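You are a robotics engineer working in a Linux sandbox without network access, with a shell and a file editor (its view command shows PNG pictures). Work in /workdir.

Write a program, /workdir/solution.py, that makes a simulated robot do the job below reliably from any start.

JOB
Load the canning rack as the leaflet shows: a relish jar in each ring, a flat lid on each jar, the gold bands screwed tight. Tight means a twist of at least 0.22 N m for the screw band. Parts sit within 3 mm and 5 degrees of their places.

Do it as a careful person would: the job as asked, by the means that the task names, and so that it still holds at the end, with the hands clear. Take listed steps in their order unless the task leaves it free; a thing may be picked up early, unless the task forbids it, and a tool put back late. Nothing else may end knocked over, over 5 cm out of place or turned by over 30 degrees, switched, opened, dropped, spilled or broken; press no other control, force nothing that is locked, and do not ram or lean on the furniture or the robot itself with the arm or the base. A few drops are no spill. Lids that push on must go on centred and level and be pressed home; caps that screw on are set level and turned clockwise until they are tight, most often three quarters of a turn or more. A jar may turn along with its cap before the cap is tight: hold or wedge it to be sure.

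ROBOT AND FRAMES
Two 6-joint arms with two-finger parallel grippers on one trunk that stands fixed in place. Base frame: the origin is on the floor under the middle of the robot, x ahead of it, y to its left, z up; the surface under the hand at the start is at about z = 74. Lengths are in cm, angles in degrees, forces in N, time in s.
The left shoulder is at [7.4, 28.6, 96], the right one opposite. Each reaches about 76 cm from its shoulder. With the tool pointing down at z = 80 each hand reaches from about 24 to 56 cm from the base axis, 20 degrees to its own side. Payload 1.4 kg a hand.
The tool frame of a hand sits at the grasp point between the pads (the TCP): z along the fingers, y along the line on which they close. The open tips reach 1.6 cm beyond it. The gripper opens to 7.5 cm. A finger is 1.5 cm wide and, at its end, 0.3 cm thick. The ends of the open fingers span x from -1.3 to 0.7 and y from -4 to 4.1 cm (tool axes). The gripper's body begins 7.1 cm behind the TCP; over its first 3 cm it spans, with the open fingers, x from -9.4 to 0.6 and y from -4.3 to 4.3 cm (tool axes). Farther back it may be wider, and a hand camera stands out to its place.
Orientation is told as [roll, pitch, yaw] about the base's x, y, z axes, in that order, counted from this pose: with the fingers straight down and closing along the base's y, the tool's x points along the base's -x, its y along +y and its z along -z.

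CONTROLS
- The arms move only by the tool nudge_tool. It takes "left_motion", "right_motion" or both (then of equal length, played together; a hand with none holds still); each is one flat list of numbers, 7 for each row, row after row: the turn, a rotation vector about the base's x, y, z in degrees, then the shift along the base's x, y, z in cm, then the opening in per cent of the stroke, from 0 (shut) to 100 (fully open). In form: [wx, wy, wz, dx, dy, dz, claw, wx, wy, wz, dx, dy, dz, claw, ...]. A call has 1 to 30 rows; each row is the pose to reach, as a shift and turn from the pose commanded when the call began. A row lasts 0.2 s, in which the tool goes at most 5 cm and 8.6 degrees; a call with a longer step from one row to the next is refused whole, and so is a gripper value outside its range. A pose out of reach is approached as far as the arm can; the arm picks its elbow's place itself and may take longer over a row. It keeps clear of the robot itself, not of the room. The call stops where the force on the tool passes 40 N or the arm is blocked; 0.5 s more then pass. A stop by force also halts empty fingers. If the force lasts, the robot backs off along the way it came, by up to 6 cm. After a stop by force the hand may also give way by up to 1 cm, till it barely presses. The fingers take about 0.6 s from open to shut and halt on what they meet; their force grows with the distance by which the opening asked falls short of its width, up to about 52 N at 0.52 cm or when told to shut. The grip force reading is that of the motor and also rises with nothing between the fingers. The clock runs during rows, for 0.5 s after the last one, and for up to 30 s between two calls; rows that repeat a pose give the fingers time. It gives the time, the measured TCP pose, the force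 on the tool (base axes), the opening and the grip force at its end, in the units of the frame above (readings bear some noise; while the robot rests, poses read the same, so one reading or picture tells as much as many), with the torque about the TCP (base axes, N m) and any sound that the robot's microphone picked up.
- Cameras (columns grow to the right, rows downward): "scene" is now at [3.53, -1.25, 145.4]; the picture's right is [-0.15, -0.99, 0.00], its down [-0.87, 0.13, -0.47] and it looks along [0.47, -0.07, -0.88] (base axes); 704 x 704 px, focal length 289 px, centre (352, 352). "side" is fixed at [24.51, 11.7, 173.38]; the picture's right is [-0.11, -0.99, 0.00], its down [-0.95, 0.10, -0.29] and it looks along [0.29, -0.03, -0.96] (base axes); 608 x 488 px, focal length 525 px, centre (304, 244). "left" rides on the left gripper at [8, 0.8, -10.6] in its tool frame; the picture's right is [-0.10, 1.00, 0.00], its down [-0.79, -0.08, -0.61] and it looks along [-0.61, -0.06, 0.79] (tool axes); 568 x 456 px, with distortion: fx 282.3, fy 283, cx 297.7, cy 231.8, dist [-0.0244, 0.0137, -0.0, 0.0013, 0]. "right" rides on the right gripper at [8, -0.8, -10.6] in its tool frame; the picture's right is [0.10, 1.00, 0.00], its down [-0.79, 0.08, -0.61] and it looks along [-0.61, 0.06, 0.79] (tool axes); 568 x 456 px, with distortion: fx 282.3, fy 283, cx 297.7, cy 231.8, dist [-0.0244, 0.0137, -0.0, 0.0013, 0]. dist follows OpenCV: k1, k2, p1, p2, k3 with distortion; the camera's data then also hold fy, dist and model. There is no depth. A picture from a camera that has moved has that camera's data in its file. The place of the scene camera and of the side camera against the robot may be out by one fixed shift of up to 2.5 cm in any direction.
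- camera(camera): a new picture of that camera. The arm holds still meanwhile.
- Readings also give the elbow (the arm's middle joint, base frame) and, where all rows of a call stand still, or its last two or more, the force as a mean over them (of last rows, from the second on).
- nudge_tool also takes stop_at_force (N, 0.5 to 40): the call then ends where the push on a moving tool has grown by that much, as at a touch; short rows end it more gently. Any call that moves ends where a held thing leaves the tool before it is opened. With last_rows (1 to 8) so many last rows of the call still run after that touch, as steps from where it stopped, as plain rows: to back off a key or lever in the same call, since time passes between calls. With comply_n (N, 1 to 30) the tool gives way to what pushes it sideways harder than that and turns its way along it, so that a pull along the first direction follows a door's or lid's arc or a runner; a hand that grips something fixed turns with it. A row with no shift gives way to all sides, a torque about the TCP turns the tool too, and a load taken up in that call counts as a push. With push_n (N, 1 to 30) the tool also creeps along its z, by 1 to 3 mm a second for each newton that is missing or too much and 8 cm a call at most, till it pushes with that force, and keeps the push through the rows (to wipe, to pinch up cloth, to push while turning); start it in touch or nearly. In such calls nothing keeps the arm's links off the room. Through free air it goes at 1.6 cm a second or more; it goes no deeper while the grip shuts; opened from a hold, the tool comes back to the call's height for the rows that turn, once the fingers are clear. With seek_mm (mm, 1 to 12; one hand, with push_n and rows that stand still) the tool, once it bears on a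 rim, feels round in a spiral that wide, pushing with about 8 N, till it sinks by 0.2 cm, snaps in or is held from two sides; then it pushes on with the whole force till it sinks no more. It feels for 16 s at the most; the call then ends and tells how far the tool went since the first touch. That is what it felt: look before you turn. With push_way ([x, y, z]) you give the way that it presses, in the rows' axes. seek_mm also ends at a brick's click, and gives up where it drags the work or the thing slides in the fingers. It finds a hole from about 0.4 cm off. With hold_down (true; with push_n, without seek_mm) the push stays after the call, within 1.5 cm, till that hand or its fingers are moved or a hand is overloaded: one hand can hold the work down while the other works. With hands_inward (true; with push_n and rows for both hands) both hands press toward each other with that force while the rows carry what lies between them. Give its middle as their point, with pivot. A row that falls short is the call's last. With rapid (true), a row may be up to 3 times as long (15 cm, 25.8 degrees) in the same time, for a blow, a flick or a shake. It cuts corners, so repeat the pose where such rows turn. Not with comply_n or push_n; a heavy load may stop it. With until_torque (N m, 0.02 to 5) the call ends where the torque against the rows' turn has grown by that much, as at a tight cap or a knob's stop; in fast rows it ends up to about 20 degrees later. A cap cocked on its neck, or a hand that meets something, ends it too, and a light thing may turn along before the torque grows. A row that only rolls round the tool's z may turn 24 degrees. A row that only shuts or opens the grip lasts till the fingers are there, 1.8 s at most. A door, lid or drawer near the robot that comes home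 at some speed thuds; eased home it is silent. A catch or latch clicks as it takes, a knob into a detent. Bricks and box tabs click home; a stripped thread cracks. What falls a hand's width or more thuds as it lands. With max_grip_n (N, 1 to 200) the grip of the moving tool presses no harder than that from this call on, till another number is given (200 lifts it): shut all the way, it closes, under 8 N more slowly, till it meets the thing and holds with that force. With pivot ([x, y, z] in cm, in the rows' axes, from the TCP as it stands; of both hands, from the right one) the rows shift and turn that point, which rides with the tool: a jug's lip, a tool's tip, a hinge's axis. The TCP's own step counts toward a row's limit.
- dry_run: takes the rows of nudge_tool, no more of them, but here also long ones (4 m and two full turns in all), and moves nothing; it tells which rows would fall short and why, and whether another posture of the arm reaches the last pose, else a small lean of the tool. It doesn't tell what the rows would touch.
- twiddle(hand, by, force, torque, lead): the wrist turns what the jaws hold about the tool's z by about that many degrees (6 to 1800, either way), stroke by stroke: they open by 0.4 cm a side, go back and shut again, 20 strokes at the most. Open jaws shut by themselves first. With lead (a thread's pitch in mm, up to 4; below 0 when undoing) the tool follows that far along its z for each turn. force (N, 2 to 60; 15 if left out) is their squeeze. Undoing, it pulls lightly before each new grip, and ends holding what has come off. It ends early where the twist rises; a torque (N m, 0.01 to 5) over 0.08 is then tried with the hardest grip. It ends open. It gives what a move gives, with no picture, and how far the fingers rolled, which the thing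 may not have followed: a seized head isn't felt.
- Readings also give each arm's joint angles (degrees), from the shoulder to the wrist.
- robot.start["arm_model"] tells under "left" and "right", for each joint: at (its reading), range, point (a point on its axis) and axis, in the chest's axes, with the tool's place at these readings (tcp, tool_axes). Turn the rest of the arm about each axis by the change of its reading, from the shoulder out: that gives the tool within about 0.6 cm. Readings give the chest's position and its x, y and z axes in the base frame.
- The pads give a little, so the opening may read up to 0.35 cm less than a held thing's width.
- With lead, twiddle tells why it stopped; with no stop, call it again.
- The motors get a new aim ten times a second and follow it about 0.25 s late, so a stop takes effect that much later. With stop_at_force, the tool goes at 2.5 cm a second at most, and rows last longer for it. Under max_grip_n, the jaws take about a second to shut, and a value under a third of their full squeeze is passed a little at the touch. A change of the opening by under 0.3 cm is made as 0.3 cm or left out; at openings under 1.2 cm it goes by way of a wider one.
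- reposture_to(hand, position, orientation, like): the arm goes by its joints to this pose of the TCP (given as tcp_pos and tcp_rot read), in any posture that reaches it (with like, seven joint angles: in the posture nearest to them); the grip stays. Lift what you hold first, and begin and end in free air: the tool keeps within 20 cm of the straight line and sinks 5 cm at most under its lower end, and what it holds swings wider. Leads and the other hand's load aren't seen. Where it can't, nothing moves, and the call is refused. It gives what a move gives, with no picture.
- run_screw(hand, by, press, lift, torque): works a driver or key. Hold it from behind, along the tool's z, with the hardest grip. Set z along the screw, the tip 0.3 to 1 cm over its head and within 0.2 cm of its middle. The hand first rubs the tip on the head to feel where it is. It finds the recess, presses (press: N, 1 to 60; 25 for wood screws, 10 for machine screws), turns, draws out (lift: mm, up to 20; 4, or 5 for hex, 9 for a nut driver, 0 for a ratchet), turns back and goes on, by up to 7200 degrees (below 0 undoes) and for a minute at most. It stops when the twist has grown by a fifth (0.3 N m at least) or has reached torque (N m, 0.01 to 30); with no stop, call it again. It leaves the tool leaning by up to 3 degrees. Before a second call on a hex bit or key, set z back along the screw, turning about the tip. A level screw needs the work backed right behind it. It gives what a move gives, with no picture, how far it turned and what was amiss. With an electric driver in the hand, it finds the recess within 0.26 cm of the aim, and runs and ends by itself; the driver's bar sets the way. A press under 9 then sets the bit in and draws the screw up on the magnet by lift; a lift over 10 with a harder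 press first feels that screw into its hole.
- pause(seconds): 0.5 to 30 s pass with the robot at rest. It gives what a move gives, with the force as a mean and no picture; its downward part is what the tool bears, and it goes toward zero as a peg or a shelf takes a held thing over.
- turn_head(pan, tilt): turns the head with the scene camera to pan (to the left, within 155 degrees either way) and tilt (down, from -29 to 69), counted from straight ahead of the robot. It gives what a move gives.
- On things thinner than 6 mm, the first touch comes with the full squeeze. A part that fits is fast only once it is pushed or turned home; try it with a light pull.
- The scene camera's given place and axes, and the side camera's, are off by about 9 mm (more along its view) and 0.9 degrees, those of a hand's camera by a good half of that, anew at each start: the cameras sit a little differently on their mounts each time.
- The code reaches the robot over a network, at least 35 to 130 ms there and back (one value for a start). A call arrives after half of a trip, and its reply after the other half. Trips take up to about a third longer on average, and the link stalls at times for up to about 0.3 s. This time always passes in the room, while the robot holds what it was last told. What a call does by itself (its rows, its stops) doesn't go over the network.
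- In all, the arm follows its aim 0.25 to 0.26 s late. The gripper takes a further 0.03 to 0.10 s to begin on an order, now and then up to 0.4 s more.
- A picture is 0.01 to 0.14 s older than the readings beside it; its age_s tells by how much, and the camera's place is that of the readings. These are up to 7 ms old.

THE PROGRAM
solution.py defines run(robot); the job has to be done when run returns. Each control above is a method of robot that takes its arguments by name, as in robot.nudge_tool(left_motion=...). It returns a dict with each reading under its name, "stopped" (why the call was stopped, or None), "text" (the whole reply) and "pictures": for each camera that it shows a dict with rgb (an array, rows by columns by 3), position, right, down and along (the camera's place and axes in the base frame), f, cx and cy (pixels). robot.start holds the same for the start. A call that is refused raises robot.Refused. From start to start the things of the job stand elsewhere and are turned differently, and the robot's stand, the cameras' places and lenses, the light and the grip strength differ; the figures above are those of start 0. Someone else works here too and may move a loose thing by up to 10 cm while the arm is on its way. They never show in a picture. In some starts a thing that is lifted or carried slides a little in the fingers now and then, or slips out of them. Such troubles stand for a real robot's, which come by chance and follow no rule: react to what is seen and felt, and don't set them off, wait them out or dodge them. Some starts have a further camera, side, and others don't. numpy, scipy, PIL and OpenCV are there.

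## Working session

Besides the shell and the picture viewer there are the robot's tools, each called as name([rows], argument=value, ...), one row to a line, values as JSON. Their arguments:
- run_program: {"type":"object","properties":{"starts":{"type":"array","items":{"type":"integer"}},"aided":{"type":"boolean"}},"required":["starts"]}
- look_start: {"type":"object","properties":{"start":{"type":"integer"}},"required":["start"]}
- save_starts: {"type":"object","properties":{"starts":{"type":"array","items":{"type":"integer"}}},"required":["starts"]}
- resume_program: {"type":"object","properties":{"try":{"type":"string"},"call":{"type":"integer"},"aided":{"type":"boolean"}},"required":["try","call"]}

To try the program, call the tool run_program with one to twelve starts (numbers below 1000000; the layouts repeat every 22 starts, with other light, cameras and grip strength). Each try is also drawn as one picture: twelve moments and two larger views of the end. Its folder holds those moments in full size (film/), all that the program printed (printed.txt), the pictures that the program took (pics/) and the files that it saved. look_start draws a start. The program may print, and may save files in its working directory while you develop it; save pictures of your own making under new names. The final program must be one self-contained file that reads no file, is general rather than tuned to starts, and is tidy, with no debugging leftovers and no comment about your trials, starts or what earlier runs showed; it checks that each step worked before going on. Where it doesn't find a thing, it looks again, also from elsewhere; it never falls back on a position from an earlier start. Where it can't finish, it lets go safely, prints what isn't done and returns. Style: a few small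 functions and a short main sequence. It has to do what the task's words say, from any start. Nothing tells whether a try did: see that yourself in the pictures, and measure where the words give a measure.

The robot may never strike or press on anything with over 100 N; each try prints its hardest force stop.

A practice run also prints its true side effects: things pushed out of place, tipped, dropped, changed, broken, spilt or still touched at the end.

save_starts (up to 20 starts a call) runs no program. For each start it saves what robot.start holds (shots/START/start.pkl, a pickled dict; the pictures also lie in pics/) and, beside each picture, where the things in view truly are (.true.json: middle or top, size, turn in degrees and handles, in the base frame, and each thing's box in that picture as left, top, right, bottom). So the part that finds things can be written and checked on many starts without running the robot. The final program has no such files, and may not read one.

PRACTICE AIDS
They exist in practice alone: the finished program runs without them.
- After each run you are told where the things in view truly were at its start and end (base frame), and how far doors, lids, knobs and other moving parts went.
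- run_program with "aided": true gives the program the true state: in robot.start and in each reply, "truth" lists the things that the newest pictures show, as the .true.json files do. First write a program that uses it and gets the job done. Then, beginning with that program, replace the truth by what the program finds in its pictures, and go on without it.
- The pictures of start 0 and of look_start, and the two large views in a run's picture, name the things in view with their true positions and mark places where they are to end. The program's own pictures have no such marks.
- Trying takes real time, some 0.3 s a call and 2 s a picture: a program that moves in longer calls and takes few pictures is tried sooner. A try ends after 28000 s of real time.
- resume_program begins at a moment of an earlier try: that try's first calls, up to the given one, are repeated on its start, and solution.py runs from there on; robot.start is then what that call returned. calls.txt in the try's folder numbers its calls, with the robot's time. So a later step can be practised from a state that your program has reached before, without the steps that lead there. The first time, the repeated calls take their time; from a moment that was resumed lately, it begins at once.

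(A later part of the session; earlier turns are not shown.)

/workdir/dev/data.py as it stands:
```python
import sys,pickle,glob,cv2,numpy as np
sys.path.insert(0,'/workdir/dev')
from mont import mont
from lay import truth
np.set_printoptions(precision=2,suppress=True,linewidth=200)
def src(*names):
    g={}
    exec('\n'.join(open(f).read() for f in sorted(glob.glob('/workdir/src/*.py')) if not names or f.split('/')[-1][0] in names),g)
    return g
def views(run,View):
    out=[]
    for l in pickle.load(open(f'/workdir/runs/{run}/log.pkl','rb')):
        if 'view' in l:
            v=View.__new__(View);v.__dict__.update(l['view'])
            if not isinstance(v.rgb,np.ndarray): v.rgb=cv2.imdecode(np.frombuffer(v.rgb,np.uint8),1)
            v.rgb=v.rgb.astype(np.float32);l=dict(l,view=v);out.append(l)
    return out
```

```bash
cd /workdir; cat src/f_plan.py src/b_vision.py
```

```text
# ---------------------------------------------------------------- choosing grips

Grip = collections.namedtuple("Grip", "pad height claw force width")
Plan = collections.namedtuple("Plan", "cost arm grip pitch heading")
BODY = Grip((-0.2, 0, 0.7), 4.7, 100, 200, 5.82)
NECK = Grip((-0.2, 0, 1.3), 7.15, 96, 200, 5.3)
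LID = Grip((0.25, 0, 1.25), 0.15, 84, 16, 5.05)
RIM = Grip((0.1, 0, 1.0), 0.1, 94, 16, 5.25)
BAND = Grip((0.2, 0, 1.1), 0.8, 94, 36, 5.7)
HOLD = Grip((-0.3, 0, 1.45), 4.7, 94, 28, 5.82)
TURN = Grip((-0.2, 0, 1.3), 1.0, 92, 200, 5.7)
HANDLE = Grip((-0.6, 0, -0.2), 4.3, 45, 200, 0.3)
GRIPS = {"jar": (BODY, NECK), "lid": (LID,), "band": (BAND,)}
SEAT = {"jar": 0, "lid": 7.65, "band": 6.7}
PITCHES = np.array([0, 4, 8, 14, 20, 25, 30, 35, 40, 45, 49, 53, 58, 63, 68, 72, 75])
SWINGS = np.arange(-100, 101, 10)
FACING_PITCHES = ((54, 51), (58, 46), (58, 54), (63, 40))
STAND_OFF, TWEAK = 4.5, 6


def hand_at(foot, grip, axes):
    return foot + UP * grip.height - axes @ grip.pad


def hidden(camera, foot):
    """Whether the robot's ledge hides a part from a camera."""
    share = (LEDGE[0] - camera[..., 0]) / np.maximum(foot[0] - 2.5 - camera[..., 0], 0.1)
    return (share > 0) & (camera[..., 2] + share * (foot[2] - camera[..., 2]) < LEDGE[1])


def efforts(arm, bench, foot, grip, headings, pitch, drop=0):
    """For each heading, how awkward it is to hold a part there; infinite where the hand cannot."""
    axes = aim(headings, pitch)
    points = hand_at(foot, grip, axes)
    before = points - axes[..., 2] * STAND_OFF
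    spare = np.min([arm.reaches(stop, axes) for stop in (points, before, points + UP * drop)], axis=0)
    gap = np.zeros(len(points))
    if spare.max() > 0:
        gap[spare > 0] = bench.clearance(points[spare > 0], axes[spare > 0], grip.claw, foot)
    cost = 0.012 * abs(wrap(headings - arm.bearing(foot))) + 0.05 * abs(pitch - 20) + 2 * hidden(before + axes @ arm.mount, foot)
    return np.where(gap > 0.3, cost + 5 * np.maximum(1.5 - gap, 0) + 0.7 * np.maximum(2.5 - spare, 0), np.inf)


def ways_to_hold(arms, bench, foot, grips):
    """The easiest heading for each arm, grip and pitch that can hold a part at foot."""
    plans = {}
    for arm, grip, pitch in itertools.product(arms, grips, PITCHES):
        costs = efforts(arm, bench, foot, grip, arm.bearing(foot) + SWINGS, pitch) + 4 * (grip is NECK)
        if np.isfinite(costs.min()):
            plans[arm, grip, pitch] = Plan(costs.min(), arm, grip, pitch, arm.bearing(foot) + SWINGS[np.argmin(costs)])
    return plans


def stroke(arm, bench, foot, pitch):
    """The headings, clockwise, of the longest stroke by which this arm can turn about the top of a jar."""
    headings = arm.bearing(foot) + np.arange(90, -91, -5)
    costs = efforts(arm, bench, foot, BAND, headings, pitch)
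    runs = [[heading for heading, _ in run] for good, run in
            itertools.groupby(zip(headings, costs), lambda pair: np.isfinite(pair[1])) if good]
    return max(runs, key=len, default=[])


def hover(kind, pitch):
    """How high a part is held over its place for the camera to see both."""
    return 5 if kind == "jar" else np.interp(pitch, [0, 20, 35], [11, 7, 5])


def ways_to_seat(arms, bench, kind, ring):
    """For each arm and pitch, how to bring a part to a ring; lids and bands come at the start of a stroke."""
    foot, grip, plans = bench.ring(ring) + UP * SEAT[kind], GRIPS[kind][0], {}
    for arm, pitch in itertools.product(arms, PITCHES[PITCHES <= 45]):
        headings = arm.bearing(foot) + SWINGS if kind == "jar" else np.array(stroke(arm, bench, foot, pitch))
        if len(headings) > 6:
            costs = efforts(arm, bench, foot, grip, headings, pitch, hover(kind, pitch))
            costs += 0 if kind == "jar" else 500 / (headings - headings[-1] + 1)
            if np.isfinite(costs.min()):
                plans[arm, grip, pitch] = Plan(costs.min(), arm, grip, pitch, headings[np.argmin(costs)])
    return plans


def cheapest(plans):
    return min(plans, key=lambda plan: plan.cost, default=Plan(np.inf, *[None] * 4))


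def easiest_pair(picks, seats):
    """The cost, pick and seating of the easiest way that keeps one grip for both."""
    pairs = [(picks[key].cost + seats[key].cost, picks[key], seats[key]) for key in picks if key in seats]
    return min(pairs, key=lambda pair: pair[0], default=(np.inf, cheapest(picks.values()), None))


def next_move(arms, bench, kind):
    """A loose part, how to pick it up and the ring it is for, hardest ring first."""
    picks = [ways_to_hold(arms, bench, foot, GRIPS[kind]) for foot in bench.loose[kind]]
    seats = {ring: ways_to_seat(arms, bench, kind, ring) for ring in range(4) if bench.held[ring] == KINDS.index(kind)}
    for ring in sorted(seats, key=lambda ring: -cheapest(seats[ring].values()).cost):
        pairs = [easiest_pair(plans, seats[ring]) for plans in picks]
        index = np.argmin([pair[0] for pair in pairs])
        if pairs[index][2]:
            return index, pairs[index][1], ring
    index = np.argmin([cheapest(plans.values()).cost for plans in picks])
    if not picks[index]:
        raise Trouble(f"no hand can get at a {kind}")
    return index, cheapest(picks[index].values()), ring


def plan_for(arm, bench, kind, foot, ring):
    """How this arm picks a part up and seats it; no seating if the part has to be brought nearer first."""
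    picks = ways_to_hold([arm], bench, foot, GRIPS[kind])
    if not picks:
        raise Trouble(f"the {arm.name} hand cannot get at the {kind}")
    return easiest_pair(picks, ways_to_seat([arm], bench, kind, ring))[1:]


def free_spot(bench, kind, pick):
    """A clear place on the table, within easy reach, where the hand can set down what it holds, and its heading."""
    spots = CELLS[::3, ::3][bench.table[::3, ::3] > 6]
    posts = bench.posts()
    spots = spots[(span(spots[:, None], posts[:, :3]) - posts[:, 2]).min(1) > SIZE[kind][0] + 1.5]
    spots = spots[span(spots, pick.arm.goal[0]) < 30]
    ways = []
    for spot in spots:
        headings = pick.arm.bearing(spot) + SWINGS[5:-5]
        costs = efforts(pick.arm, bench, spot, pick.grip, headings, pick.pitch)
        away = abs(span(spot, pick.arm.shoulder) - 52) + 0.3 * span(spot, pick.arm.goal[0])
        ways.append((costs.min() + 0.3 * away, spot, headings[np.argmin(costs)]))
    cost, spot, heading = min(ways, key=lambda way: way[0], default=(np.inf, None, None))
    if np.isinf(cost):
        raise Trouble(f"no free place for the {kind}")
    return spot, heading


def way_to_tighten(arms, bench, ring):
    """How one hand can hold a jar while the other, facing it, turns the band: a plan for each."""
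    foot, ways = bench.ring(ring), []
    for (holder, turner), (low, high) in itertools.product((arms, arms[::-1]), FACING_PITCHES):
        headings = -90 * holder.side + np.arange(-72, 73, 6)
        costs = efforts(holder, bench, foot, HOLD, headings, low) + np.max(
            [efforts(turner, bench, foot + UP * SEAT["band"], TURN, headings + 180 + turn, high) for turn in (TWEAK, -TWEAK)], 0)
        best = np.argmin(costs)
        ways.append((Plan(costs[best], holder, HOLD, low, headings[best]), Plan(0, turner, TURN, high, headings[best] + 180)))
    return min(ways, key=lambda way: way[0].cost)


def place_to_tighten(arms, bench, ring):
    """The nearest pose of the rack at which both hands get at this ring with ease."""
    spots = CELLS[::2, ::2][(bench.table[::2, ::2] > 11) | (span(CELLS[::2, ::2], bench.centre) < 1.5)]
    spots = [spot + UP * (PLATE - TABLE) for spot in spots if all(span(spot, part) > 16.5 for part in bench.about())]
    moves = itertools.product(spots, range(-165, 181, 15))
    for spot, turn in sorted(moves, key=lambda move: span(move[0], bench.centre) + 0.1 * abs(move[1])):
        moved = bench.moved(spot, bench.yaw + turn)
        near, far = sorted(span(moved.ring(ring), arm.shoulder) for arm in arms)
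        if near + far < 117 and far < 68 and way_to_tighten(arms, moved, ring)[0].cost < 8:
            return spot, moved.yaw
    raise Trouble("no place where both hands reach the jar")


def route_to(bench, centre, yaw):
    """The bench at each step of sliding the rack to a pose, round what stands about."""
    turn = wrap(yaw - bench.yaw)
    shares = np.linspace(0, 1, int(max(span(centre, bench.centre) / 2, abs(turn) / 8)) + 2)
    points = bench.centre + np.outer(shares, centre - bench.centre) * [1, 1, 0]
    for part in bench.about() * 8:
        points[1:-1] += (points[1:-1] - part) * [1, 1, 0] * np.maximum(17 / span(points[1:-1], part) - 1, 0)[:, None]
    return [bench.moved(point, bench.yaw + share * turn) for point, share in zip(points, shares)]


def way_to_slide(arms, route):
    """The grip on a handle that takes the rack farthest along a route: its plan, the handle and the stretch done."""
    ways = []
    for arm, end, facing, pitch in itertools.product(arms, (0, 180), (90, 270), (0, 10, 20, 33)):
        costs = [efforts(arm, stop, stop.handle(end), HANDLE, np.array([stop.yaw + end + facing]), pitch)[0] for stop in route]
        steps = np.argmax(np.r_[np.isinf(costs), True])
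        if steps > 1:
            ways.append((Plan(max(costs[:steps]) - 10 * steps, arm, HANDLE, pitch, route[0].yaw + end + facing), end, route[:steps]))
    if not ways:
        raise Trouble("no hand can slide the rack")
    return min(ways, key=lambda way: way[0].cost)


# ---------------------------------------------------------------- finding the parts

# Stretches of each outline: where, radius, height, and whether the kind's colour lies inside (1) or outside (-1).
OUTLINES = {
    "jar": [("far", 2.16, 6.6, 1), ("sides", 2.61, (1.5, 5), 1), ("near", 2.6, 0.75, 0.4), ("far", 2.48, 7.8, 0),
            ("near", 2.16, 6.62, 0), ("near", 2.25, 7.77, 0), ("sides", 2.95, (0.5, 5.5), 0), ("near", 2.92, 0.2, 0)],
    "body": [("sides", 2.6, (0.8, 5.5), 1), ("near", 2.57, 0.77, 0.4), ("sides", 2.94, (0.5, 3), 0),
             ("sides", 2.95, (3, 5.6), 0), ("near", 2.2, 6.6, 0), ("near", 2.96, 5.64, 0), ("near", 2.92, 0.12, 0)],
    "lid": [("far", 2.56, 0.3, 1), ("near", 2.56, 0.2, 1), ("far", 2.09, 0.33, 0), ("far", 1.95, 0.14, 0)],
    "band": [("far", 2.83, 1.38, 1), ("near", 2.93, 0, 1), ("near", 2.1, 1.38, -1), ("far", 2.07, 1.38, 0),
             ("near", 2.88, 1.35, 0)],
    "rack": [("far", 10.95, 0, 1), ("near", 10.95, 0, 1)]}
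COLOUR = {"jar": 0, "body": 0, "band": 1, "lid": 2, "rack": 2}
LEAST = {"jar": 0.38, "band": 0.33, "lid": 0.55, "rack": 0.42}
SHOWN = {"jar": 0.3, "band": 0.45, "lid": 0.46}
SHARP = {"jar": 0.25, "body": 0.25, "band": 0.35, "lid": 0.35}


def colour_marks(logs):
    """Per pixel, how much it looks like relish, like gold and like bare metal or paper."""
    red, green, blue = logs
    bright = np.percentile(red, 90)
    lit = (red > bright - 0.7) & (red < 5.54)
    tint = green - 0.61 * red - 0.39 * blue
    tint -= np.median(tint[lit])
    warmth = red - blue - min(np.percentile((red - blue)[lit], 3), 0.25)
    gold = np.clip(tint / 0.22, 0, 1) * np.clip((red - green - 0.12) / 0.12, 0, 1)
    relish = np.clip(abs(tint) / 0.15, 0, 1) * np.clip(1 - 2 * gold * (warmth > 1), 0, 1)
    shine = cv2.morphologyEx(blue, cv2.MORPH_CLOSE, np.ones((5, 5))) - bright
    pale = np.clip((0.36 - warmth) / 0.2, 0, 1) * np.clip((shine + 0.9) / 0.35, 0, 1)
    return np.dstack([relish, gold, pale]).astype(np.float32)


def edge_marks(logs):
    """Per pixel, how much an edge stands out from its surroundings, with twice the angle of its normal."""
    tones = np.dstack([logs[1], 1.5 * (logs[0] - logs[2])])
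    slopes = (cv2.Sobel(tones, -1, 1, 0) + 1j * cv2.Sobel(tones, -1, 0, 1)) / 8
    size = np.linalg.norm(slopes, axis=2) + 1e-6
    edges = (slopes ** 2).sum(2) / size / (0.4 * size + cv2.GaussianBlur(size, (0, 0), 2.5) + 0.012)
    return np.dstack([edges.real, edges.imag]).astype(np.float32)


def astride(view, stretch, centres, reach):
    """Pixels just inside and just outside one stretch of an outline, stood at each centre."""
    part, radius, height, _ = stretch
    step, toward = np.linspace(-1, 1, 20), view.point - centres
    tangent = np.arccos(np.minimum(radius / span(view.point, centres), 0.9))[:, None]
    angle = {"near": 1.4 * step, "far": np.pi + 1.55 * step, "sides": tangent * np.sign(step)}[part]
    angle = np.arctan2(toward[:, 1:2], toward[:, :1]) + angle
    outward = np.stack([np.cos(angle), np.sin(angle), 0 * angle], axis=-1)
    points = centres[:, None] + outward * radius + UP * np.interp(abs(step), [0, 1], np.broadcast_to(height, 2))[:, None]
    normal = np.cross(UP if part == "sides" else np.cross(UP, outward), points - view.point)
    normal *= np.sign((normal * outward).sum(-1, keepdims=True)) / np.linalg.norm(normal, axis=-1, keepdims=True)
    return view.project(points - reach * normal), view.project(points + reach * normal)


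def presence(view, kind, centres):
    """How fully the colour of a kind fills its outline and stops there."""
    colour, total = np.ascontiguousarray(view.marks[..., COLOUR[kind]]), 0
    for stretch in OUTLINES[kind]:
        if stretch[3]:
            inner, outer = astride(view, stretch, centres, np.sign(stretch[3]) * (0.9 if kind == "rack" else 0.45))
            fill = lookup(colour, inner) - (1.7 if COLOUR[kind] == 2 else 1) * lookup(colour, outer)
            total += abs(stretch[3]) * np.nan_to_num(fill).mean(1)
    return total / sum(abs(stretch[3]) for stretch in OUTLINES[kind])


def match(view, kind, centres, blur=0):
    """How well the edges of the picture run along the outline of a kind."""
    edges, total = cv2.GaussianBlur(view.edges, (0, 0), blur) if blur else view.edges, 0
    for stretch in OUTLINES[kind]:
        inner, outer = astride(view, stretch, centres, 0.01)
        normal = (outer - inner) @ [1, 1j]
        total += np.nan_to_num((lookup(edges, inner / 2 + outer / 2) @ [1, -1j] * (normal / abs(normal)) ** 2).real).mean(1)
    return total / len(OUTLINES[kind])


def grid(centre, radius, step, axes=np.eye(3)):
    offsets = np.mgrid[-radius:radius + 1e-6:step, -radius:radius + 1e-6:step, 0:1].reshape(3, -1).T
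    return centre + offsets[np.linalg.norm(offsets, axis=1) < radius + 1e-6] @ axes


def likeness(view, kind, centres):
    """A forgiving score for a kind standing at each centre."""
    return match(view, kind, centres, 1.3) + 0.5 * presence(view, kind, centres)


def polish(view, kind, best, guess, spread):
    """Climbs from best to where the outline matches most sharply, without straying far from guess."""
    ray = (best - view.point) / np.linalg.norm(best - view.point)
    across = np.cross(ray, UP) / np.linalg.norm(ray[:2])
    steps = np.mgrid[-2:3, -2:3, -2:3].reshape(3, -1).T @ [3 * ray, across, np.cross(ray, across)]
    for step, blur in ((0.08, 1), (0.05, 0.7), (0.03, 0), (0.02, 0)):
        centres = best + steps * step
        scores = match(view, kind, centres, blur) - 0.01 * (((centres - guess) / spread) ** 2).sum(1)
        weights = np.exp((scores - scores.max()) / 0.005)
        best = weights @ centres / weights.sum()
    return best, scores.max()


def fit(view, kind, guess, radius, doubt=0.3):
    """The foot of a part within radius of guess, whose height is in doubt by so much, and how clearly it shows."""
    centres, found = grid(guess, radius, 0.15), []
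    scores = likeness(view, kind, centres)
    for _ in range(4):
        best = centres[np.argmax(scores)]
        scores[span(centres, best) < 0.35] = -1
        found.append(polish(view, kind, best, guess, [radius, radius, doubt]))
    return max(found, key=lambda pair: pair[1])


def blank(view, foot, radius, height):
    """Takes the pixels of an upright cylinder out of the view's marks."""
    outline = view.project(foot + np.vstack([circle(16) * radius + UP * z for z in (0, height)]))
    for marks in (view.marks, view.edges):
        cv2.fillConvexPoly(marks, cv2.convexHull(outline.astype(np.int32)), (0, 0, 0))


def spot(view, kind, centres, count):
    """Up to count places where a kind shows, clearest first; each is blanked once it is found."""
    found, centres, judge = [], centres[view.shows(centres)], likeness if kind == "lid" else presence
    while len(found) < count and len(centres):
        scores = np.concatenate([judge(view, kind, some) for some in np.array_split(centres, len(centres) // 4000 + 1)])
        if scores.max() < LEAST[kind]:
            break
        best = centres[np.argmax(scores)]
        found.append(best if kind == "rack" else fit(view, kind, best, 0.8, 0.03)[0])
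        blank(view, best, SIZE[kind][0], min(SIZE[kind][1], 6))
        centres = centres[(scores > LEAST[kind] / 2) & (span(centres, best) > 4.5)]
    return found


def read_table(view, centre):
    """Cells of the table that show wood, paper, and paper that stands up; the rack at centre tells what white is."""
    red, _, blue = np.log(cv2.GaussianBlur(view.rgb, (0, 0), 1) + 8).transpose(2, 0, 1)
    warmth = view.sample(red - blue, CELLS) - np.percentile(view.sample(red - blue, grid(centre, 9, 0.5)), 30)
    away = span(CELLS, centre)
    brown = warmth > 0.78 * np.nanpercentile(warmth[abs(away - 15) < 2], 70)
    white = (warmth < 0.23) & (view.sample(red, CELLS) > np.percentile(red, 90) - 0.8)
    white &= (away > 13) & (CELLS[..., 0] > LEDGE[0] + 4)
    wood, paper, standing = np.zeros((3, *away.shape), np.uint8)
    for mask in (brown, white):
        solid = cv2.morphologyEx(mask.astype(np.uint8), cv2.MORPH_OPEN, np.ones((3, 3)))
        for contour in cv2.findContours(solid, cv2.RETR_EXTERNAL, cv2.CHAIN_APPROX_NONE)[0]:
            if cv2.contourArea(contour) > 300:
                upright = mask is white and CELLS[contour[:, 0, 1], 0, 0].max() > 85
                cv2.fillPoly(standing if upright else paper if mask is white else wood, [contour], 1)
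                if upright:
                    cv2.fillConvexPoly(standing, cv2.convexHull(contour), 1)
    return wood > 0, paper + standing > 0, standing > 0
```

```bash
cd /workdir; cat dev/dbg.py dev/mock.py dev/build.sh dev/sum.sh dev/ed.py
```

```text
import pickle, traceback, sys, time
np.set_printoptions(precision=2,suppress=True,linewidth=200)
_f=open('out.txt','w');LOG=[];TRUTH=[];CLOCK=[0,0];KNOWN={};STATE={}
NAMES={'jar':'relish jar','lid':'flat lid','band':'screw band','rack':'canning rack'}
def log(*a): _print(f'{CLOCK[1]}',*a,file=_f,flush=True)
_print=print
class Spy:
    def __init__(s,robot): s.r=robot;s.start=robot.start;s.Refused=robot.Refused
    def __getattr__(s,n):
        def call(**k):
            r=getattr(s.r,n)(**k);CLOCK[1]+=1
            if 'time_s' in r: CLOCK[0]=r['time_s']
            if 'truth' in r and r['truth']: TRUTH[:]=r['truth']
            extra=[l for l in r['text'].split('\n') if l and not l.startswith(('left_','right_','time_s','chest','head','stops so far')) and 'joints allow' not in l and not('leant on' in l and STATE.update(leant=STATE.get('leant',0)+1)or STATE.get('leant',0)>4 and 'leant on' in l)]
            if n=='nudge_tool' and (r['stopped'] or extra): log('   !!',r['stopped'],*extra)
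            return r
        return call
def keep(view,tag,**kw):
    d={k:v for k,v in view.__dict__.items() if k not in('marks','rgb','logs','edges')};d['rgb']=cv2.imencode('.png',view.rgb.astype(np.uint8))[1].tobytes()
    view.index=len(LOG);LOG.append(dict(tag=tag,view=d,truth=list(TRUTH),call=CLOCK[1],fits=[],**kw))
def dump():
    if sys.exc_info()[0]: traceback.print_exc(file=_f)
    pickle.dump(LOG,open('log.pkl','wb'));pickle.dump(STATE.get('lags'),open('lags.pkl','wb'))
def true_of(kind,p,T=None):
    T=[t for t in (TRUTH if T is None else T) if t['name']==NAMES[kind]]
    if not T: return None
    t=dict(min(T,key=lambda t:np.linalg.norm(np.array(t['centre'])-UP*SIZE[kind][1]/2-p)));t['foot']=np.array(t['centre'])-UP*({'jar':3.9,'lid':.15,'band':.7,'rack':1.8}[kind]);return t
def ps(p): return f'{p.arm.name[0]}{"N" if p.grip is NECK else ""} p{p.pitch} h{p.heading:.0f} c{p.cost:.1f}' if p else None
def stack(ring):
    b=STATE['bench'];r=true_of('rack',UP);o=''
    if not r: return 'no rack'
    y=b.yaw+wrap(r['yaw']-b.yaw,90);c=r['foot']+spin(y+90*ring)@RING;base=c
    for k in KINDS:
        t=true_of(k,c+UP*SEAT[k])
        if t and span(t['foot'],c)<4: o+=f" {k} {t['foot']-base*[1,1,0]-UP*(PLATE+SEAT[k])} y{t['yaw']:.0f} t{t['tilt']}";base=t['foot'] if k=='jar' else base
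    return o+f" rack {r['foot'][:2]} {r['yaw']:.0f}"
def hook(name,before=None,after=None,cls=None):
    f=getattr(cls,name) if cls else globals()[name]
    def g(*a,**k):
        if before: before(*a,**k)
        r=f(*a,**k)
        if after: after(r,*a,**k)
        return r
    setattr(cls,name,g) if cls else globals().__setitem__(name,g)
def caller2(): return [f.name for f in traceback.extract_stack() if f.name not in('g','caller2','_fit','<genexpr>')][-1]
def caller():
    return '/'.join([f.name for f in traceback.extract_stack() if f.name not in('g','caller','<lambda>','look','look_down','run','<listcomp>','<module>','load_next')][-1:])
hook('look',after=lambda v,a:keep(v,caller(),arm=a.name,load=a.load and a.load[:2],rack=STATE.get('bench') and (STATE['bench'].centre,STATE['bench'].yaw,list(STATE['bench'].held))),cls=Arm)
hook('look',after=lambda v,a:keep(v,'scene'),cls=Head)
def _fit(r,view,kind,guess,radius,doubt=.3):
    if hasattr(view,'index'): LOG[view.index]['fits'].append((kind,guess,radius,doubt,*r))
    if (doubt!=.03 or radius!=.8):
        t=true_of(kind.replace('body','jar'),r[0]);caller2()!='find_load' and log(f'   fit#{view.index} {kind} moved {r[0]-guess} s{r[1]:.2f}',(f"err {r[0]-t['foot']} t{t['tilt']}" if t else ''))
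hook('fit',after=_fit)
def _sight(r,b,v):
    t=true_of('rack',UP);'bench' in STATE and log(f'   sight#{v.index}',bool(r),(f"err {b.centre-t['foot']} {wrap(b.yaw-t['yaw'],180):.1f}" if t else ''))
hook('sight',after=_sight,cls=Bench)
def _note(r,v,b,c):
    o='';STATE['notes']=STATE.get('notes',0)+1
    if STATE['notes']>MAX_NOTES: raise SystemError('too many looks')
    for k in KINDS:
        for f in r[k]:
            t=true_of(k,f);o+=f' {k[0]}({f[0]:.0f},{f[1]:.0f})'+(f"{span(f,t['foot']):.1f}" if t else '?')
    log(f' note#{v.index}',o,[len(b.loose[k]) for k in KINDS])
hook('note_parts',after=_note)
hook('calibrate',after=lambda r,arms,c:log('cal',r[0],round(r[1]),r[2],*[a.mount for a in arms]))
def _prep(b,h,arms):
    STATE.update(bench=b,head=h,arms=arms);t=true_of('rack',UP);log('bench',b.centre,round(b.yaw),'head',h.error,t and (t['foot'],t['yaw']))
hook('prepare',after=_prep)
hook('next_move',after=lambda r,arms,b,k:log('NEXT',k,b.loose[k][r[0]],ps(r[1]),'ring',r[2]))
hook('plan_for',after=lambda r,*a:log(' plan',ps(r[0]),'->',ps(r[1])))
hook('shut',after=lambda r,a,g:log(f'   shut w{a.width} trim{a.trim[:3]}'))
hook('bring_over',after=lambda r,a,b,ring,ax:(STATE.update(ring=ring),log('   over: held',a.load[1],'target-ring',r-b.ring(ring))))
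hook('lower',after=lambda r,a,f,g:a.load[0]=='jar' and log('   low',stack(STATE['ring'])))
for n in('seat_jar','seat_lid','seat_band'): hook(n,after=lambda r,a,b,ring,p:log(' SEATED',stack(ring)))
hook('swing',after=lambda r,a,f,g,p,s,e,**k:s>e and log(f'   swing {s-e:.0f} miss {a.pose[0]-a.goal[0]} {rotvec(a.pose[1]@a.goal[1].T)} tw{a.twist}',stack(STATE['ring'])))
hook('tighten',before=lambda b,ring,h,t:(STATE.update(ring=ring),log('TIGHTEN',ring,ps(h),ps(t))),after=lambda r,b,ring,h,t:log(' TIGHT',stack(ring)))
hook('take_hold',after=lambda r,b,ring,p,h:log(f'   hold tw{p.arm.twist}',stack(ring)))
hook('way_to_slide',after=lambda r,arms,route:log('SLIDE',ps(r[0]),r[1],route[0].centre,round(route[0].yaw),'->',r[2][-1].centre,round(r[2][-1].yaw)))
hook('start_band',after=lambda r,a,f:log(f'   started lag{lag(a):.2f}',stack(STATE['ring'])))
hook('line_up',before=lambda a,f,g:log(f'   line_up lag{lag(a):.2f}'),after=lambda r,a,f,g:log('   lined',stack(STATE['ring'])))
hook('centre_jar',before=lambda arms,b,ring,f:log('CENTRE',ring,stack(ring)),after=lambda r,arms,b,ring,f:log('  centred',stack(ring)))
hook('view_rack',after=lambda v,a,b:log('  rings',b.held,*[np.array([likeness(v,k,grid(b.ring(i)+UP*SEAT[k],.8,.2)).max() for k in KINDS]) for i in range(4)]))
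hook('recover',after=lambda r,h,a,b:log('RECOVERED',b.held))
hook('free_spot',after=lambda r,*a:log(' SETDOWN',*r))
def _follow(r,a,path,**k):
    m=a.pose[0]-a.goal[0];STATE.setdefault('lags',[]).append((a.name,a.load and a.load[0],a.goal[0],m,a.trim.copy(),k,a.reply[a.name+'_wrist_force']))
    if np.linalg.norm(m)>1.5: log('   lag',m,a.load and a.load[0],k)
hook('follow',after=_follow,cls=Arm)
def _back(*a):
    log('TROUBLE',sys.exc_info()[1],'@',[f.name for f in traceback.extract_tb(sys.exc_info()[2]) if f.name!='g'][1:]);STATE['n']=STATE.get('n',0)+1
    if STATE['n']>MAX_TROUBLE: raise SystemError('too much trouble')
print=_back
MAX_TROUBLE=4;MAX_NOTES=50;SAVED={}
def _save(*a):
    h,arms,b=STATE['head'],STATE['arms'],STATE['bench']
    SAVED[CLOCK[1]]=pickle.dumps((h.error,[{k:v for k,v in a.__dict__.items() if k not in('robot','reply','sightings','load')} for a in arms],b.__dict__));pickle.dump(SAVED,open('states.pkl','wb'));log('STEP',b.held)
hook('load_next',before=_save);hook('centre_jars',before=_save);hook('tighten_next',before=_save)
_run=run
def run(robot):
    t0=time.time()
    try:
        robot=Spy(robot);_run(robot)
    except Exception: traceback.print_exc(file=_f)
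    finally:
        try:
            if 'head' in STATE:
                STATE['head'].look()
                for i in range(4): log('END',i,STATE['bench'].held[i],stack(i))
        finally: log('real',round(time.time()-t0));dump()
"""Offline run of the whole program against a kinematic stand-in: mock.py [-v] [-f SEED] STARTS"""
from data import *
import time,traceback,types
import sim
G=src();globals().update(G)
NAMES=sim.NAMES
args=sys.argv[1:];V='-v' in args;FAULT='-f' in args
class Refused(Exception): pass
class World:
    Refused=Refused
    def __init__(w,s):
        w.start=pickle.load(open(f'/workdir/shots/{s%22}/start.pkl','rb'));w.t=0;w.calls=0;w.rng=np.random.default_rng(s)
        sim.Bench=Bench;sim.View=View;sim.Arm=Arm
        arms,b=sim.setup(s%22);w.parts=[dict(kind=k,foot=f.copy(),ring=None,turn=0,hand=None) for k in KINDS for f in b.loose[k]]
        while sum(p['kind']=='jar' for p in w.parts)<4: w.parts.append(dict(kind='jar',foot=np.array([42.,62,74]),ring=None,turn=0,hand=None))
        w.pegs=list(b.pegs);b.loose={k:[] for k in KINDS};b.pegs=[];w.bench=b;w.true=copy.copy(b);w.true.held=[0]*4
        w.pose={a.name:a.read for a in arms};w.width={n:7.5 for n in SIDE};w.hold={n:None for n in SIDE};w.tw={n:0 for n in SIDE};w.events=[];w.bumps={}
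    def foot(w,p): return p['foot'] if p['ring'] is None else w.true.ring(p['ring'])+UP*SEAT[p['kind']]
    def reply(w,stopped=None,text=''):
        r=dict(stopped=stopped,text=text,time_s=w.t)
        for n,(p,a) in w.pose.items(): r.update({n+'_tcp_pos':list(p),n+'_tcp_rot':Rotation.from_matrix(a@DOWN).as_euler('xyz',degrees=True),n+'_grip_width':w.width[n],n+'_moment':[0,0,w.tw[n]],n+'_wrist_force':[0,0,0]})
        return r
    def drop(w,n):
        p=w.hold[n][0];w.hold[n]=None
        if p=='rack' or p['ring'] is not None: return
        p['hand']=None
        for i in range(4):
            if span(p['foot'],w.true.ring(i))<.6 and w.true.held[i]==KINDS.index(p['kind']): p['ring']=i;w.true.held[i]+=1;return
        if span(p['foot'],w.true.centre)<14: p['foot']=w.true.centre+(p['foot']-w.true.centre)*15/span(p['foot'],w.true.centre)
        p['foot']=p['foot']*[1,1,0]+UP*TABLE
    def bump(w,n,p,a,claw):
        b=w.true;b.loose={k:[q['foot'] for q in w.parts if q['kind']==k and q['ring'] is None and not q['hand']] for k in KINDS};b.pegs=w.pegs
        near=min([w.foot(q) for q in w.parts if not q['hand']],key=lambda f:span(f,p))
        c=b.clearance(p[None],a,max(w.width[n]/.075,5),near if span(near,p)<6 else None)[0]
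        if c<-.1 and w.width[n]>3.5:
            k=[f.name for f in traceback.extract_stack()];k='/'.join(x for x in k[k.index('work')+1:-4]) if 'work' in k else 'x';w.bumps[k]=round(min(c,w.bumps.get(k,0)),1)
    def nudge_tool(w,max_grip_n=None,**k):
        (n,rows),=k.items();n=n.split('_')[0];rows=np.reshape(rows,(-1,7));P,A=w.pose[n];w.calls+=1;w.t+=.7
        assert len(rows)<=30 and np.isfinite(rows).all()
        if not(0<=rows[:,6].min() and rows[:,6].max()<=100): raise Refused('claw')
        for row in rows:
            p,a=P+row[3:6],rot(row[:3])@A;p0,a0=w.pose[n];w.t+=.2
            if np.linalg.norm(p-p0)>5 or np.linalg.norm(rotvec(a@a0.T))>8.6: raise Refused(f'step {p-p0} {rotvec(a@a0.T)}')
            j,slack=inverse(SIDE[n],p,a)
            if slack<-.3 or (abs(j[2:])>LIMITS+12).any(): return w.reply(None,f'out of reach {j} {slack}')
            w.pose[n]=p,a;w.bump(n,p,a,row[6]);w.tw[n]=0
            if w.hold[n]:
                q,rel,h=w.hold[n]
                if q=='rack': w.true.centre=(p+a@rel)*[1,1,0]+UP*PLATE;w.true.yaw+=wrap(heading_of(a)-heading_of(a0))
                elif q['ring'] is None:
                    q['foot']=p+a@rel
                    if FAULT and w.rng.random()<.0015: w.events.append('slip '+q['kind']);w.drop(n);w.width[n]=0;return w.reply('slipped')
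                if q!='rack' and q['kind']=='band' and (q['ring'] is not None or q['foot'][2]<PLATE+7.4 and span(q['foot'],w.true.centre)<8):
                    q['turn']-=wrap(heading_of(a)-heading_of(a0));w.tw[n]=.5*(q['turn']>452 and wrap(heading_of(a)-h)<-5)
            if row[6]==0 and w.width[n]>0 and not w.hold[n]:
                pad=p+a@[0,0,1.1];w.width[n]=0
                for q in sorted(w.parts,key=lambda q:'band lid jar'.index(q['kind'])):
                    f=w.foot(q)
                    if span(f,pad)<1.6 and -.6<pad[2]-f[2]<SIZE[q['kind']][1]+.6:
                        w.hold[n]=q,(f-p)@a,heading_of(a);q['hand']=n if q['ring'] is None else None
                        w.width[n]={'jar':5.3 if pad[2]-f[2]>6.5 else 5.8,'lid':5.05,'band':5.7}[q['kind']];break
                else:
                    if min(span(w.true.handle(e),p) for e in(0,180))<1.5: w.hold[n]='rack',(w.true.centre-p)@a,0;w.width[n]=.3
            elif row[6]>0:
                w.width[n]=row[6]*.075
                if w.hold[n]: w.drop(n)
        if FAULT and w.rng.random()<.01:
            free=[q for q in w.parts if q['ring'] is None and not q['hand'] and q['kind']!='lid']
            if free:
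                q=min(free,key=lambda q:span(q['foot'],w.pose[n][0]));f=q['foot']+spin(w.rng.uniform(0,360))@[6,0,0]
                if span(f,w.true.centre)>15 and all(span(f,o['foot'])>8 for o in w.parts if o is not q) and w.true.table[int(f[0]),int(f[1])+75]>4: q['foot']=f;w.events.append('moved '+q['kind'])
        return w.reply()
def picture(p,a,size,f):
    return View(dict(rgb=np.zeros((*size,1)),position=p,right=a[:,0],down=a[:,1],along=a[:,2],f=f,cx=size[1]/2,cy=size[0]/2))
def install(w):
    def look(arm):
        v=picture(UP,np.eye(3),(456,568),282);v.read=w.pose[arm.name];return arm.locate(v)
    def feet(v,kind): return [w.foot(q) for q in w.parts if q['kind']==kind.replace('body','jar') and v.shows(w.foot(q)+UP*SIZE[q['kind']][1]/2)]
    def fit(v,kind,guess,radius,doubt=.3):
        F=[f for f in feet(v,kind) if span(f,guess)<radius+.3 and abs(f[2]-guess[2])<1]
        return (F[0]+w.rng.normal(0,.02,3),.6) if F else (guess,.05)
    def spot(v,kind,cells,count):
        return [f+w.rng.normal(0,.1,3)*[1,1,0] for f in feet(v,kind) if len(cells) and np.linalg.norm(cells-f,axis=1).min()<.7 and span(f,w.true.centre)>9][:count]
    def prepare(head,arms):
        for arm in arms: arm.move(PARK*[1,arm.side,1],aim(0,10),speed=18)
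        w.bench.home=w.bench.centre,w.bench.yaw;return w.bench
    def sight_rack(v,c,yaw):
        if v.shows(grid(w.true.centre,10,1.4)).sum()<25: return None
        R=spin(yaw+wrap(w.true.yaw-yaw,90));return (v.point-w.true.centre)@R,R.T@v.axes
    Arm.look=look;Arm.pressing=lambda s,p,a,f:(p,a);Head.look=lambda s:picture(np.array([3.5,0,145]),np.array([[0,-1,0],[-.87,0,-.5],[.5,0,-.87]]).T,(704,704),200)
    def say(*a):
        tb=sys.exc_info()[2];w.events.append(' '.join(map(str,a))+(' @'+'/'.join(f.name for f in traceback.extract_tb(tb)[2:]) if tb else ''))
    G.update(fit=fit,spot=spot,prepare=prepare,sight_rack=sight_rack,blank=lambda *a:0,print=say,likeness=lambda v,k,c:np.array([fit(v,k,c.mean(0),.8)[1]]))
    for n in('way_to_slide','free_spot'):
        def g(*a,n=n):
            r=globals()[n](*a);w.events.append('relay' if n=='free_spot' else f'slide{r[0].arm.name[0]}{r[0].pitch}({span(r[2][0].centre,r[2][-1].centre):.0f},{r[2][-1].yaw-r[2][0].yaw:.0f})');return r
        G[n]=g
if __name__=='__main__':
  for s in [int(a) for a in args if a.isdigit()]:
    t0=time.time();w=World(s);install(w)
    try: G['run'](w)
    except Exception: traceback.print_exc(limit=-4)
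    ev=[k+f' x{n}'*(n>1) for k,n in [(k,len(list(g))) for k,g in itertools.groupby(w.events)]]
    print(s,'OK' if w.bench.held==[4]*4 and w.true.held==[3]*4 else 'FAIL',w.bench.held,w.true.held,f'{w.t:.0f}s {w.calls} calls cpu {time.time()-t0:.0f} home {span(w.true.centre,sim.setup(s%22)[1].centre):.0f}',' | '.join(ev),w.bumps,flush=True)
cd /workdir && cat src/*.py dev/dbg.py "$@" > solution.py && python3 -m py_compile solution.py && wc -l solution.py
# sum.sh RUNPREFIX : troubles and errors of each start
for d in /workdir/runs/$1_start*; do echo "== ${d##*/} $(grep ' real ' $d/out.txt)"; grep -a "^[0-9]* TROUBLE\|^[0-9]*    !!\|^[A-Za-z]*Error" $d/out.txt | grep -v "too much\|stops so far" | sed "s/'//g;s/work, //;s/load_next, //" | cut -c1-${2:-170}; done
def sub(f,*pairs):
    f='/workdir/'+f;s=open(f).read()
    for a,b in zip(pairs[::2],pairs[1::2]):
        assert s.count(a)==1,(f,a,s.count(a))
        s=s.replace(a,b)
    open(f,'w').write(s)
def cut(f,a,b,new):
    f='/workdir/'+f;s=open(f).read();assert s.count(a)==1,(a,s.count(a));i=s.index(a);j=s.index(b,i+1) if b else len(s)
    open(f,'w').write(s[:i]+new+s[j:])
```

```bash
cd /workdir; cat dev/exp1.py dev/t50.py; cat src/c_rack.py | head -60
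```

```text
def rel(kind,ring,h):
    b=STATE['bench'];j=true_of('jar',b.ring(ring));t=true_of(kind,b.ring(ring)+UP*SEAT[kind])
    if not j or not t: return '?'
    return f"{spin(-h)@(t['foot']-j['foot']*[1,1,0]-UP*(PLATE+SEAT[kind]))}t{t['tilt']}".replace('  ',' ')
def fetch(head,arms,bench,kind,ring):
    if not bench.loose[kind]: survey(head,arms,bench,kind)
    picks=[ways_to_hold(arms,bench,f,GRIPS[kind]) for f in bench.loose[kind]];seats=ways_to_seat(arms,bench,kind,ring)
    pairs=[easiest_pair(p,seats) for p in picks];i=np.argmin([p[0] for p in pairs]);plan=pairs[i][1];arm=plan.arm
    park(arms[arms[0] is arm],bench);foot=find_again(bench,kind,bench.loose[kind][i],plan)
    plan,seat=plan_for(arm,bench,kind,foot,ring);pick_up(bench,kind,foot,plan);return arm,seat
def work(head,arms,bench):
    survey(head,arms,bench,'jar');rng=np.random.default_rng(int(bench.centre[0]*100))
    reach=[min(span(bench.ring(r),a.shoulder) for a in arms) for r in range(4)];ring=int(np.argmin(np.abs(np.array(reach)-rng.uniform(46,57))));STATE['ring']=ring
    arm,seat=fetch(head,arms,bench,'jar',ring);seat_jar(arm,bench,ring,seat);bench.held[ring]=1
    arm,plan=fetch(head,arms,bench,'lid',ring);h=plan.heading;foot=bring_over(arm,bench,ring,plan)
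    for n in range(9):
        way=(n+2*(n<8)*int(bench.centre[0]*10))%3 if n<8 else 1
        foot=line_up(arm,foot,1.2);o=f'XL way{way} p{plan.pitch} lined {rel("lid",ring,h)}'
        arm.move(foot+UP*(.75,.1,.1)[way]-arm.goal[1]@arm.load[1],speed=2,rest=2);o+=f' low {rel("lid",ring,h)} lag{lag(arm):.2f}'
        if way==1: arm.jaws(74);o+=f' ajar {rel("lid",ring,h)}'
        arm.jaws(94);o+=f' open {rel("lid",ring,h)}'
        let_go(arm,94);log(o,'away',rel('lid',ring,h))
        t=true_of('lid',foot)
        if span(t['foot'],foot)>2 or t['foot'][2]<80:
            arm,plan=fetch(head,arms,bench,'lid',ring);h=plan.heading;foot=bring_over(arm,bench,ring,plan);continue
        if n==8: break
        view=arm.look();lid=refit(view,'lid',foot,1.3,.1);p=plan._replace(grip=LID._replace(height=.3))
        approach(p,lid);arm.jaws(0,16);arm.load='lid',(lid-arm.goal[0])@arm.goal[1],p;o=f'XR w{arm.width}';arm.rise(3,speed=4);log(o,arm.width,rel('lid',ring,h))
        if arm.width<4: break
    bench.held[ring]=2;arm.load=None;arm.jaws(94)
    arm,plan=fetch(head,arms,bench,'band',ring);h=plan.heading;foot=bring_over(arm,bench,ring,plan)
    for n in range(14):
        way=(0,1,0,2)[n%4];foot=line_up(arm,foot,2.1);axes=arm.goal[1];held=arm.load[1];o=f'XB way{way} p{plan.pitch} lid {rel("lid",ring,h)} lined {rel("band",ring,h)}'
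        if way==0: arm.move(foot+UP*.3-axes@held,speed=2,rest=2)
        else:
            f=foot+(way==2)*spin(rng.uniform(0,360))@[.3,0,0];side=spin(h)@[0,arm.side,0]
            def pose(d,gap,tilt):
                a=rot(tilt*np.cross(UP,side))@axes;return f+d*side+UP*gap-a@held,a
            arm.follow([pose(.5,2.6,15)],speed=3,rest=2);arm.settle(.1)
            arm.follow([pose(.5,1.4,15)],speed=2,rest=2);o+=f' in {rel("band",ring,h)}'
            arm.follow([pose(-.3,1.4,15)],speed=2,rest=2);o+=f' hook {rel("band",ring,h)}'
            arm.follow([pose(-.3,.65,0),pose(0,.3,0)],speed=2,rest=2)
        log(o,'end',rel('band',ring,h),f'lag{lag(arm):.2f}','jar t',true_of('jar',foot)['tilt'],'miss',spin(-h)@(arm.pose[0]-arm.goal[0]))
        arm.rise(3,speed=2);arm.move(foot+UP*5+rng.normal(0,1,3)-axes@held,axes)
    arm.rise(5)
MAX_TROUBLE=0
from data import *
globals().update(src())
b=Bench.__new__(Bench);b.centre=np.array([50,0,PLATE]);b.yaw=0;b.held=[3]*4;b.loose={k:[] for k in KINDS};b.pegs=[];b.room=np.full(CELLS.shape[:2],30.)
foot=b.ring(0);H=np.arange(-180,180,10)
if __name__=='__main__':
  print('   ',''.join(f'{h:5d}' for h in H))
  for name,g,z,ps in(('hold',HOLD._replace(pad=(.3,0,1.2),height=4.7),0,(-25,-30,-35,-40,-45,-50)),('turn',TURN._replace(pad=(.2,0,1.3)),6.7,(-30,-40,-45,-50))):
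    print(name)
    for p in ps:
        ax=aim(H+45,p);print(f'{p:3d}',''.join(f'{c:5.1f}' for c in b.clearance(hand_at(foot+UP*z,g,ax),ax,g.claw,foot)))
def dense(claw):
    P=np.array([(0.7,-6.6),(0.65,1.5),(-0.4,1.5),(-1.5,0),(-3,-2),(-4.3,-3.3),(-8.6,-5),(-8.6,-6.6)],np.float32)
    xz=np.array([q for q in np.mgrid[-9:1:.4,-7:2:.4].reshape(2,-1).T if cv2.pointPolygonTest(P,tuple(map(float,q)),False)>=0]+list(chain(P,.25)))
    x,z=xz.T;i=claw*.0375;F=[np.c_[x,s*(i+t*np.interp(z,[-6,1.5],[2,.3])),z,0*x] for s in(1,-1) for t in(0,.5,1)]
    B=hand_balls(claw);return np.vstack(F+[B[B[:,3]>0]])
def balls(g,z,h,p,claw):
    ax=aim(h,p);B=dense(claw);return hand_at(UP*z,g,ax)+B[:,:3]@ax.T,B[:,3]
def gap(A,ra,B,rb):
    D=np.linalg.norm(A[:,None]-B,axis=2)-ra[:,None]-rb;low=(A[:,2]<11)
    return D[low].min(),D[~low].min()
if __name__=='__main__':
  for hg,low,H in [(HOLD,p,(180,174,168,160)) for p in(54,63)]+[(HOLD._replace(pad=(0,0,1.6)),p,(180,174,168,160)) for p in(58,63)]+[(HOLD._replace(pad=(.3,0,1.2)),p,(0,10,20,30,45,60,90)) for p in(-30,-35,-40,-45)]:
    A,ra=balls(hg,0,0,low,78)
    for high in(40,45,50,55,60):
        print(hg.pad,low,f'{high:3d}',*['%4.1f/%4.1f '%gap(A,ra,*balls(TURN._replace(pad=(0,0,1.4)),6.7,h,high,88)) for h in H])


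# ---------------------------------------------------------------- the rack and the fingers as landmarks

def largest_blob(mask):
    _, labels, stats, _ = cv2.connectedComponentsWithStats(mask.astype(np.uint8))
    return np.nonzero(labels == 1 + np.argmax(stats[1:, 4]))


def finger_apexes(red):
    """Pixels of the two open fingertips, dark against a bright background."""
    red = cv2.GaussianBlur(red, (0, 0), 0.7)
    apexes = []
    for left, lean in ((170, 0.35), (320, -0.45)):
        area = red[150:300, left:left + 120]
        level = 0.65 * np.percentile(area[-30:], 20) + 0.35 * np.median(area[:50])
        v, u = largest_blob(cv2.morphologyEx((area < level).astype(np.uint8), cv2.MORPH_OPEN, np.ones((3, 3))))
        top = np.argmin(v - lean * u)
        u, v = u[top] + left, v[top] + 150
        zoom = cv2.resize(red[v - 8:v + 9, u - 8:u + 9], None, fx=8, fy=8, interpolation=cv2.INTER_CUBIC)
        b, a = largest_blob(zoom < np.percentile(zoom, [8, 60]).mean())
        end = b - lean * a < (b - lean * a).min() + 16
        apexes.append([u - 8.5 + (a[end].mean() + 0.5) / 8, v - 8.5 + (b[end].mean() + 0.5) / 8])
    return np.array(apexes)


def dark_dots(view):
    grey = cv2.GaussianBlur(view.rgb.mean(2), (0, 0), 0.6)
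    paper = cv2.morphologyEx(grey, cv2.MORPH_CLOSE, cv2.getStructuringElement(cv2.MORPH_ELLIPSE, (17, 17)))
    _, _, stats, centres = cv2.connectedComponentsWithStats((grey < 0.55 * paper).astype(np.uint8))
    width, height, area = stats[:, 2:].T
    round_ = (area > 0.45 * width * height) & (np.maximum(width, height) < 2.8 * np.minimum(width, height))
    return centres[(area >= 4) & (area < 260) & round_]


def index_dots(flat):
    """Whole lattice indices of the plate's dots, grown outward from a regular patch."""
    gaps, near = cKDTree(flat).query(flat, 5)
    pitch = np.median(gaps[:, 1:3])
    steps = (flat[near[:, 1:]] - flat[:, None]) @ [1, 1j]
    regular = abs(abs(steps) / pitch - 1) < 0.15
    turn = np.angle((steps[regular] ** 4).sum()) / 4
    seeds = flat[regular.all(1)]
    if not len(seeds) or not 0.7 < pitch / DOT_PITCH < 1.4:
        return None
    seed = seeds[np.argmin(np.linalg.norm(seeds - seeds.mean(0), axis=1))]
    index = (flat - seed) @ spin(np.degrees(turn))[:2, :2] / pitch
    for radius, slack in ((2.3, 0.25), (3.5, 0.25), (5, 0.2), (7, 0.2), (10, 0.15), (20, 0.13), (20, 0.13)):
        whole = np.round(index)
        keep = (np.linalg.norm(index - whole, axis=1) < slack) & (np.linalg.norm(whole, axis=1) < radius)
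        warp = cv2.findHomography(flat[keep], whole[keep])[0] if keep.sum() > 5 else None
        if warp is None:
            return None
        index = cv2.perspectiveTransform(flat[None], warp)[0]
    return whole, keep, seed, np.degrees(turn)


def fit_camera(view, points, pixels):
    point, axes = view.point, view.axes
```

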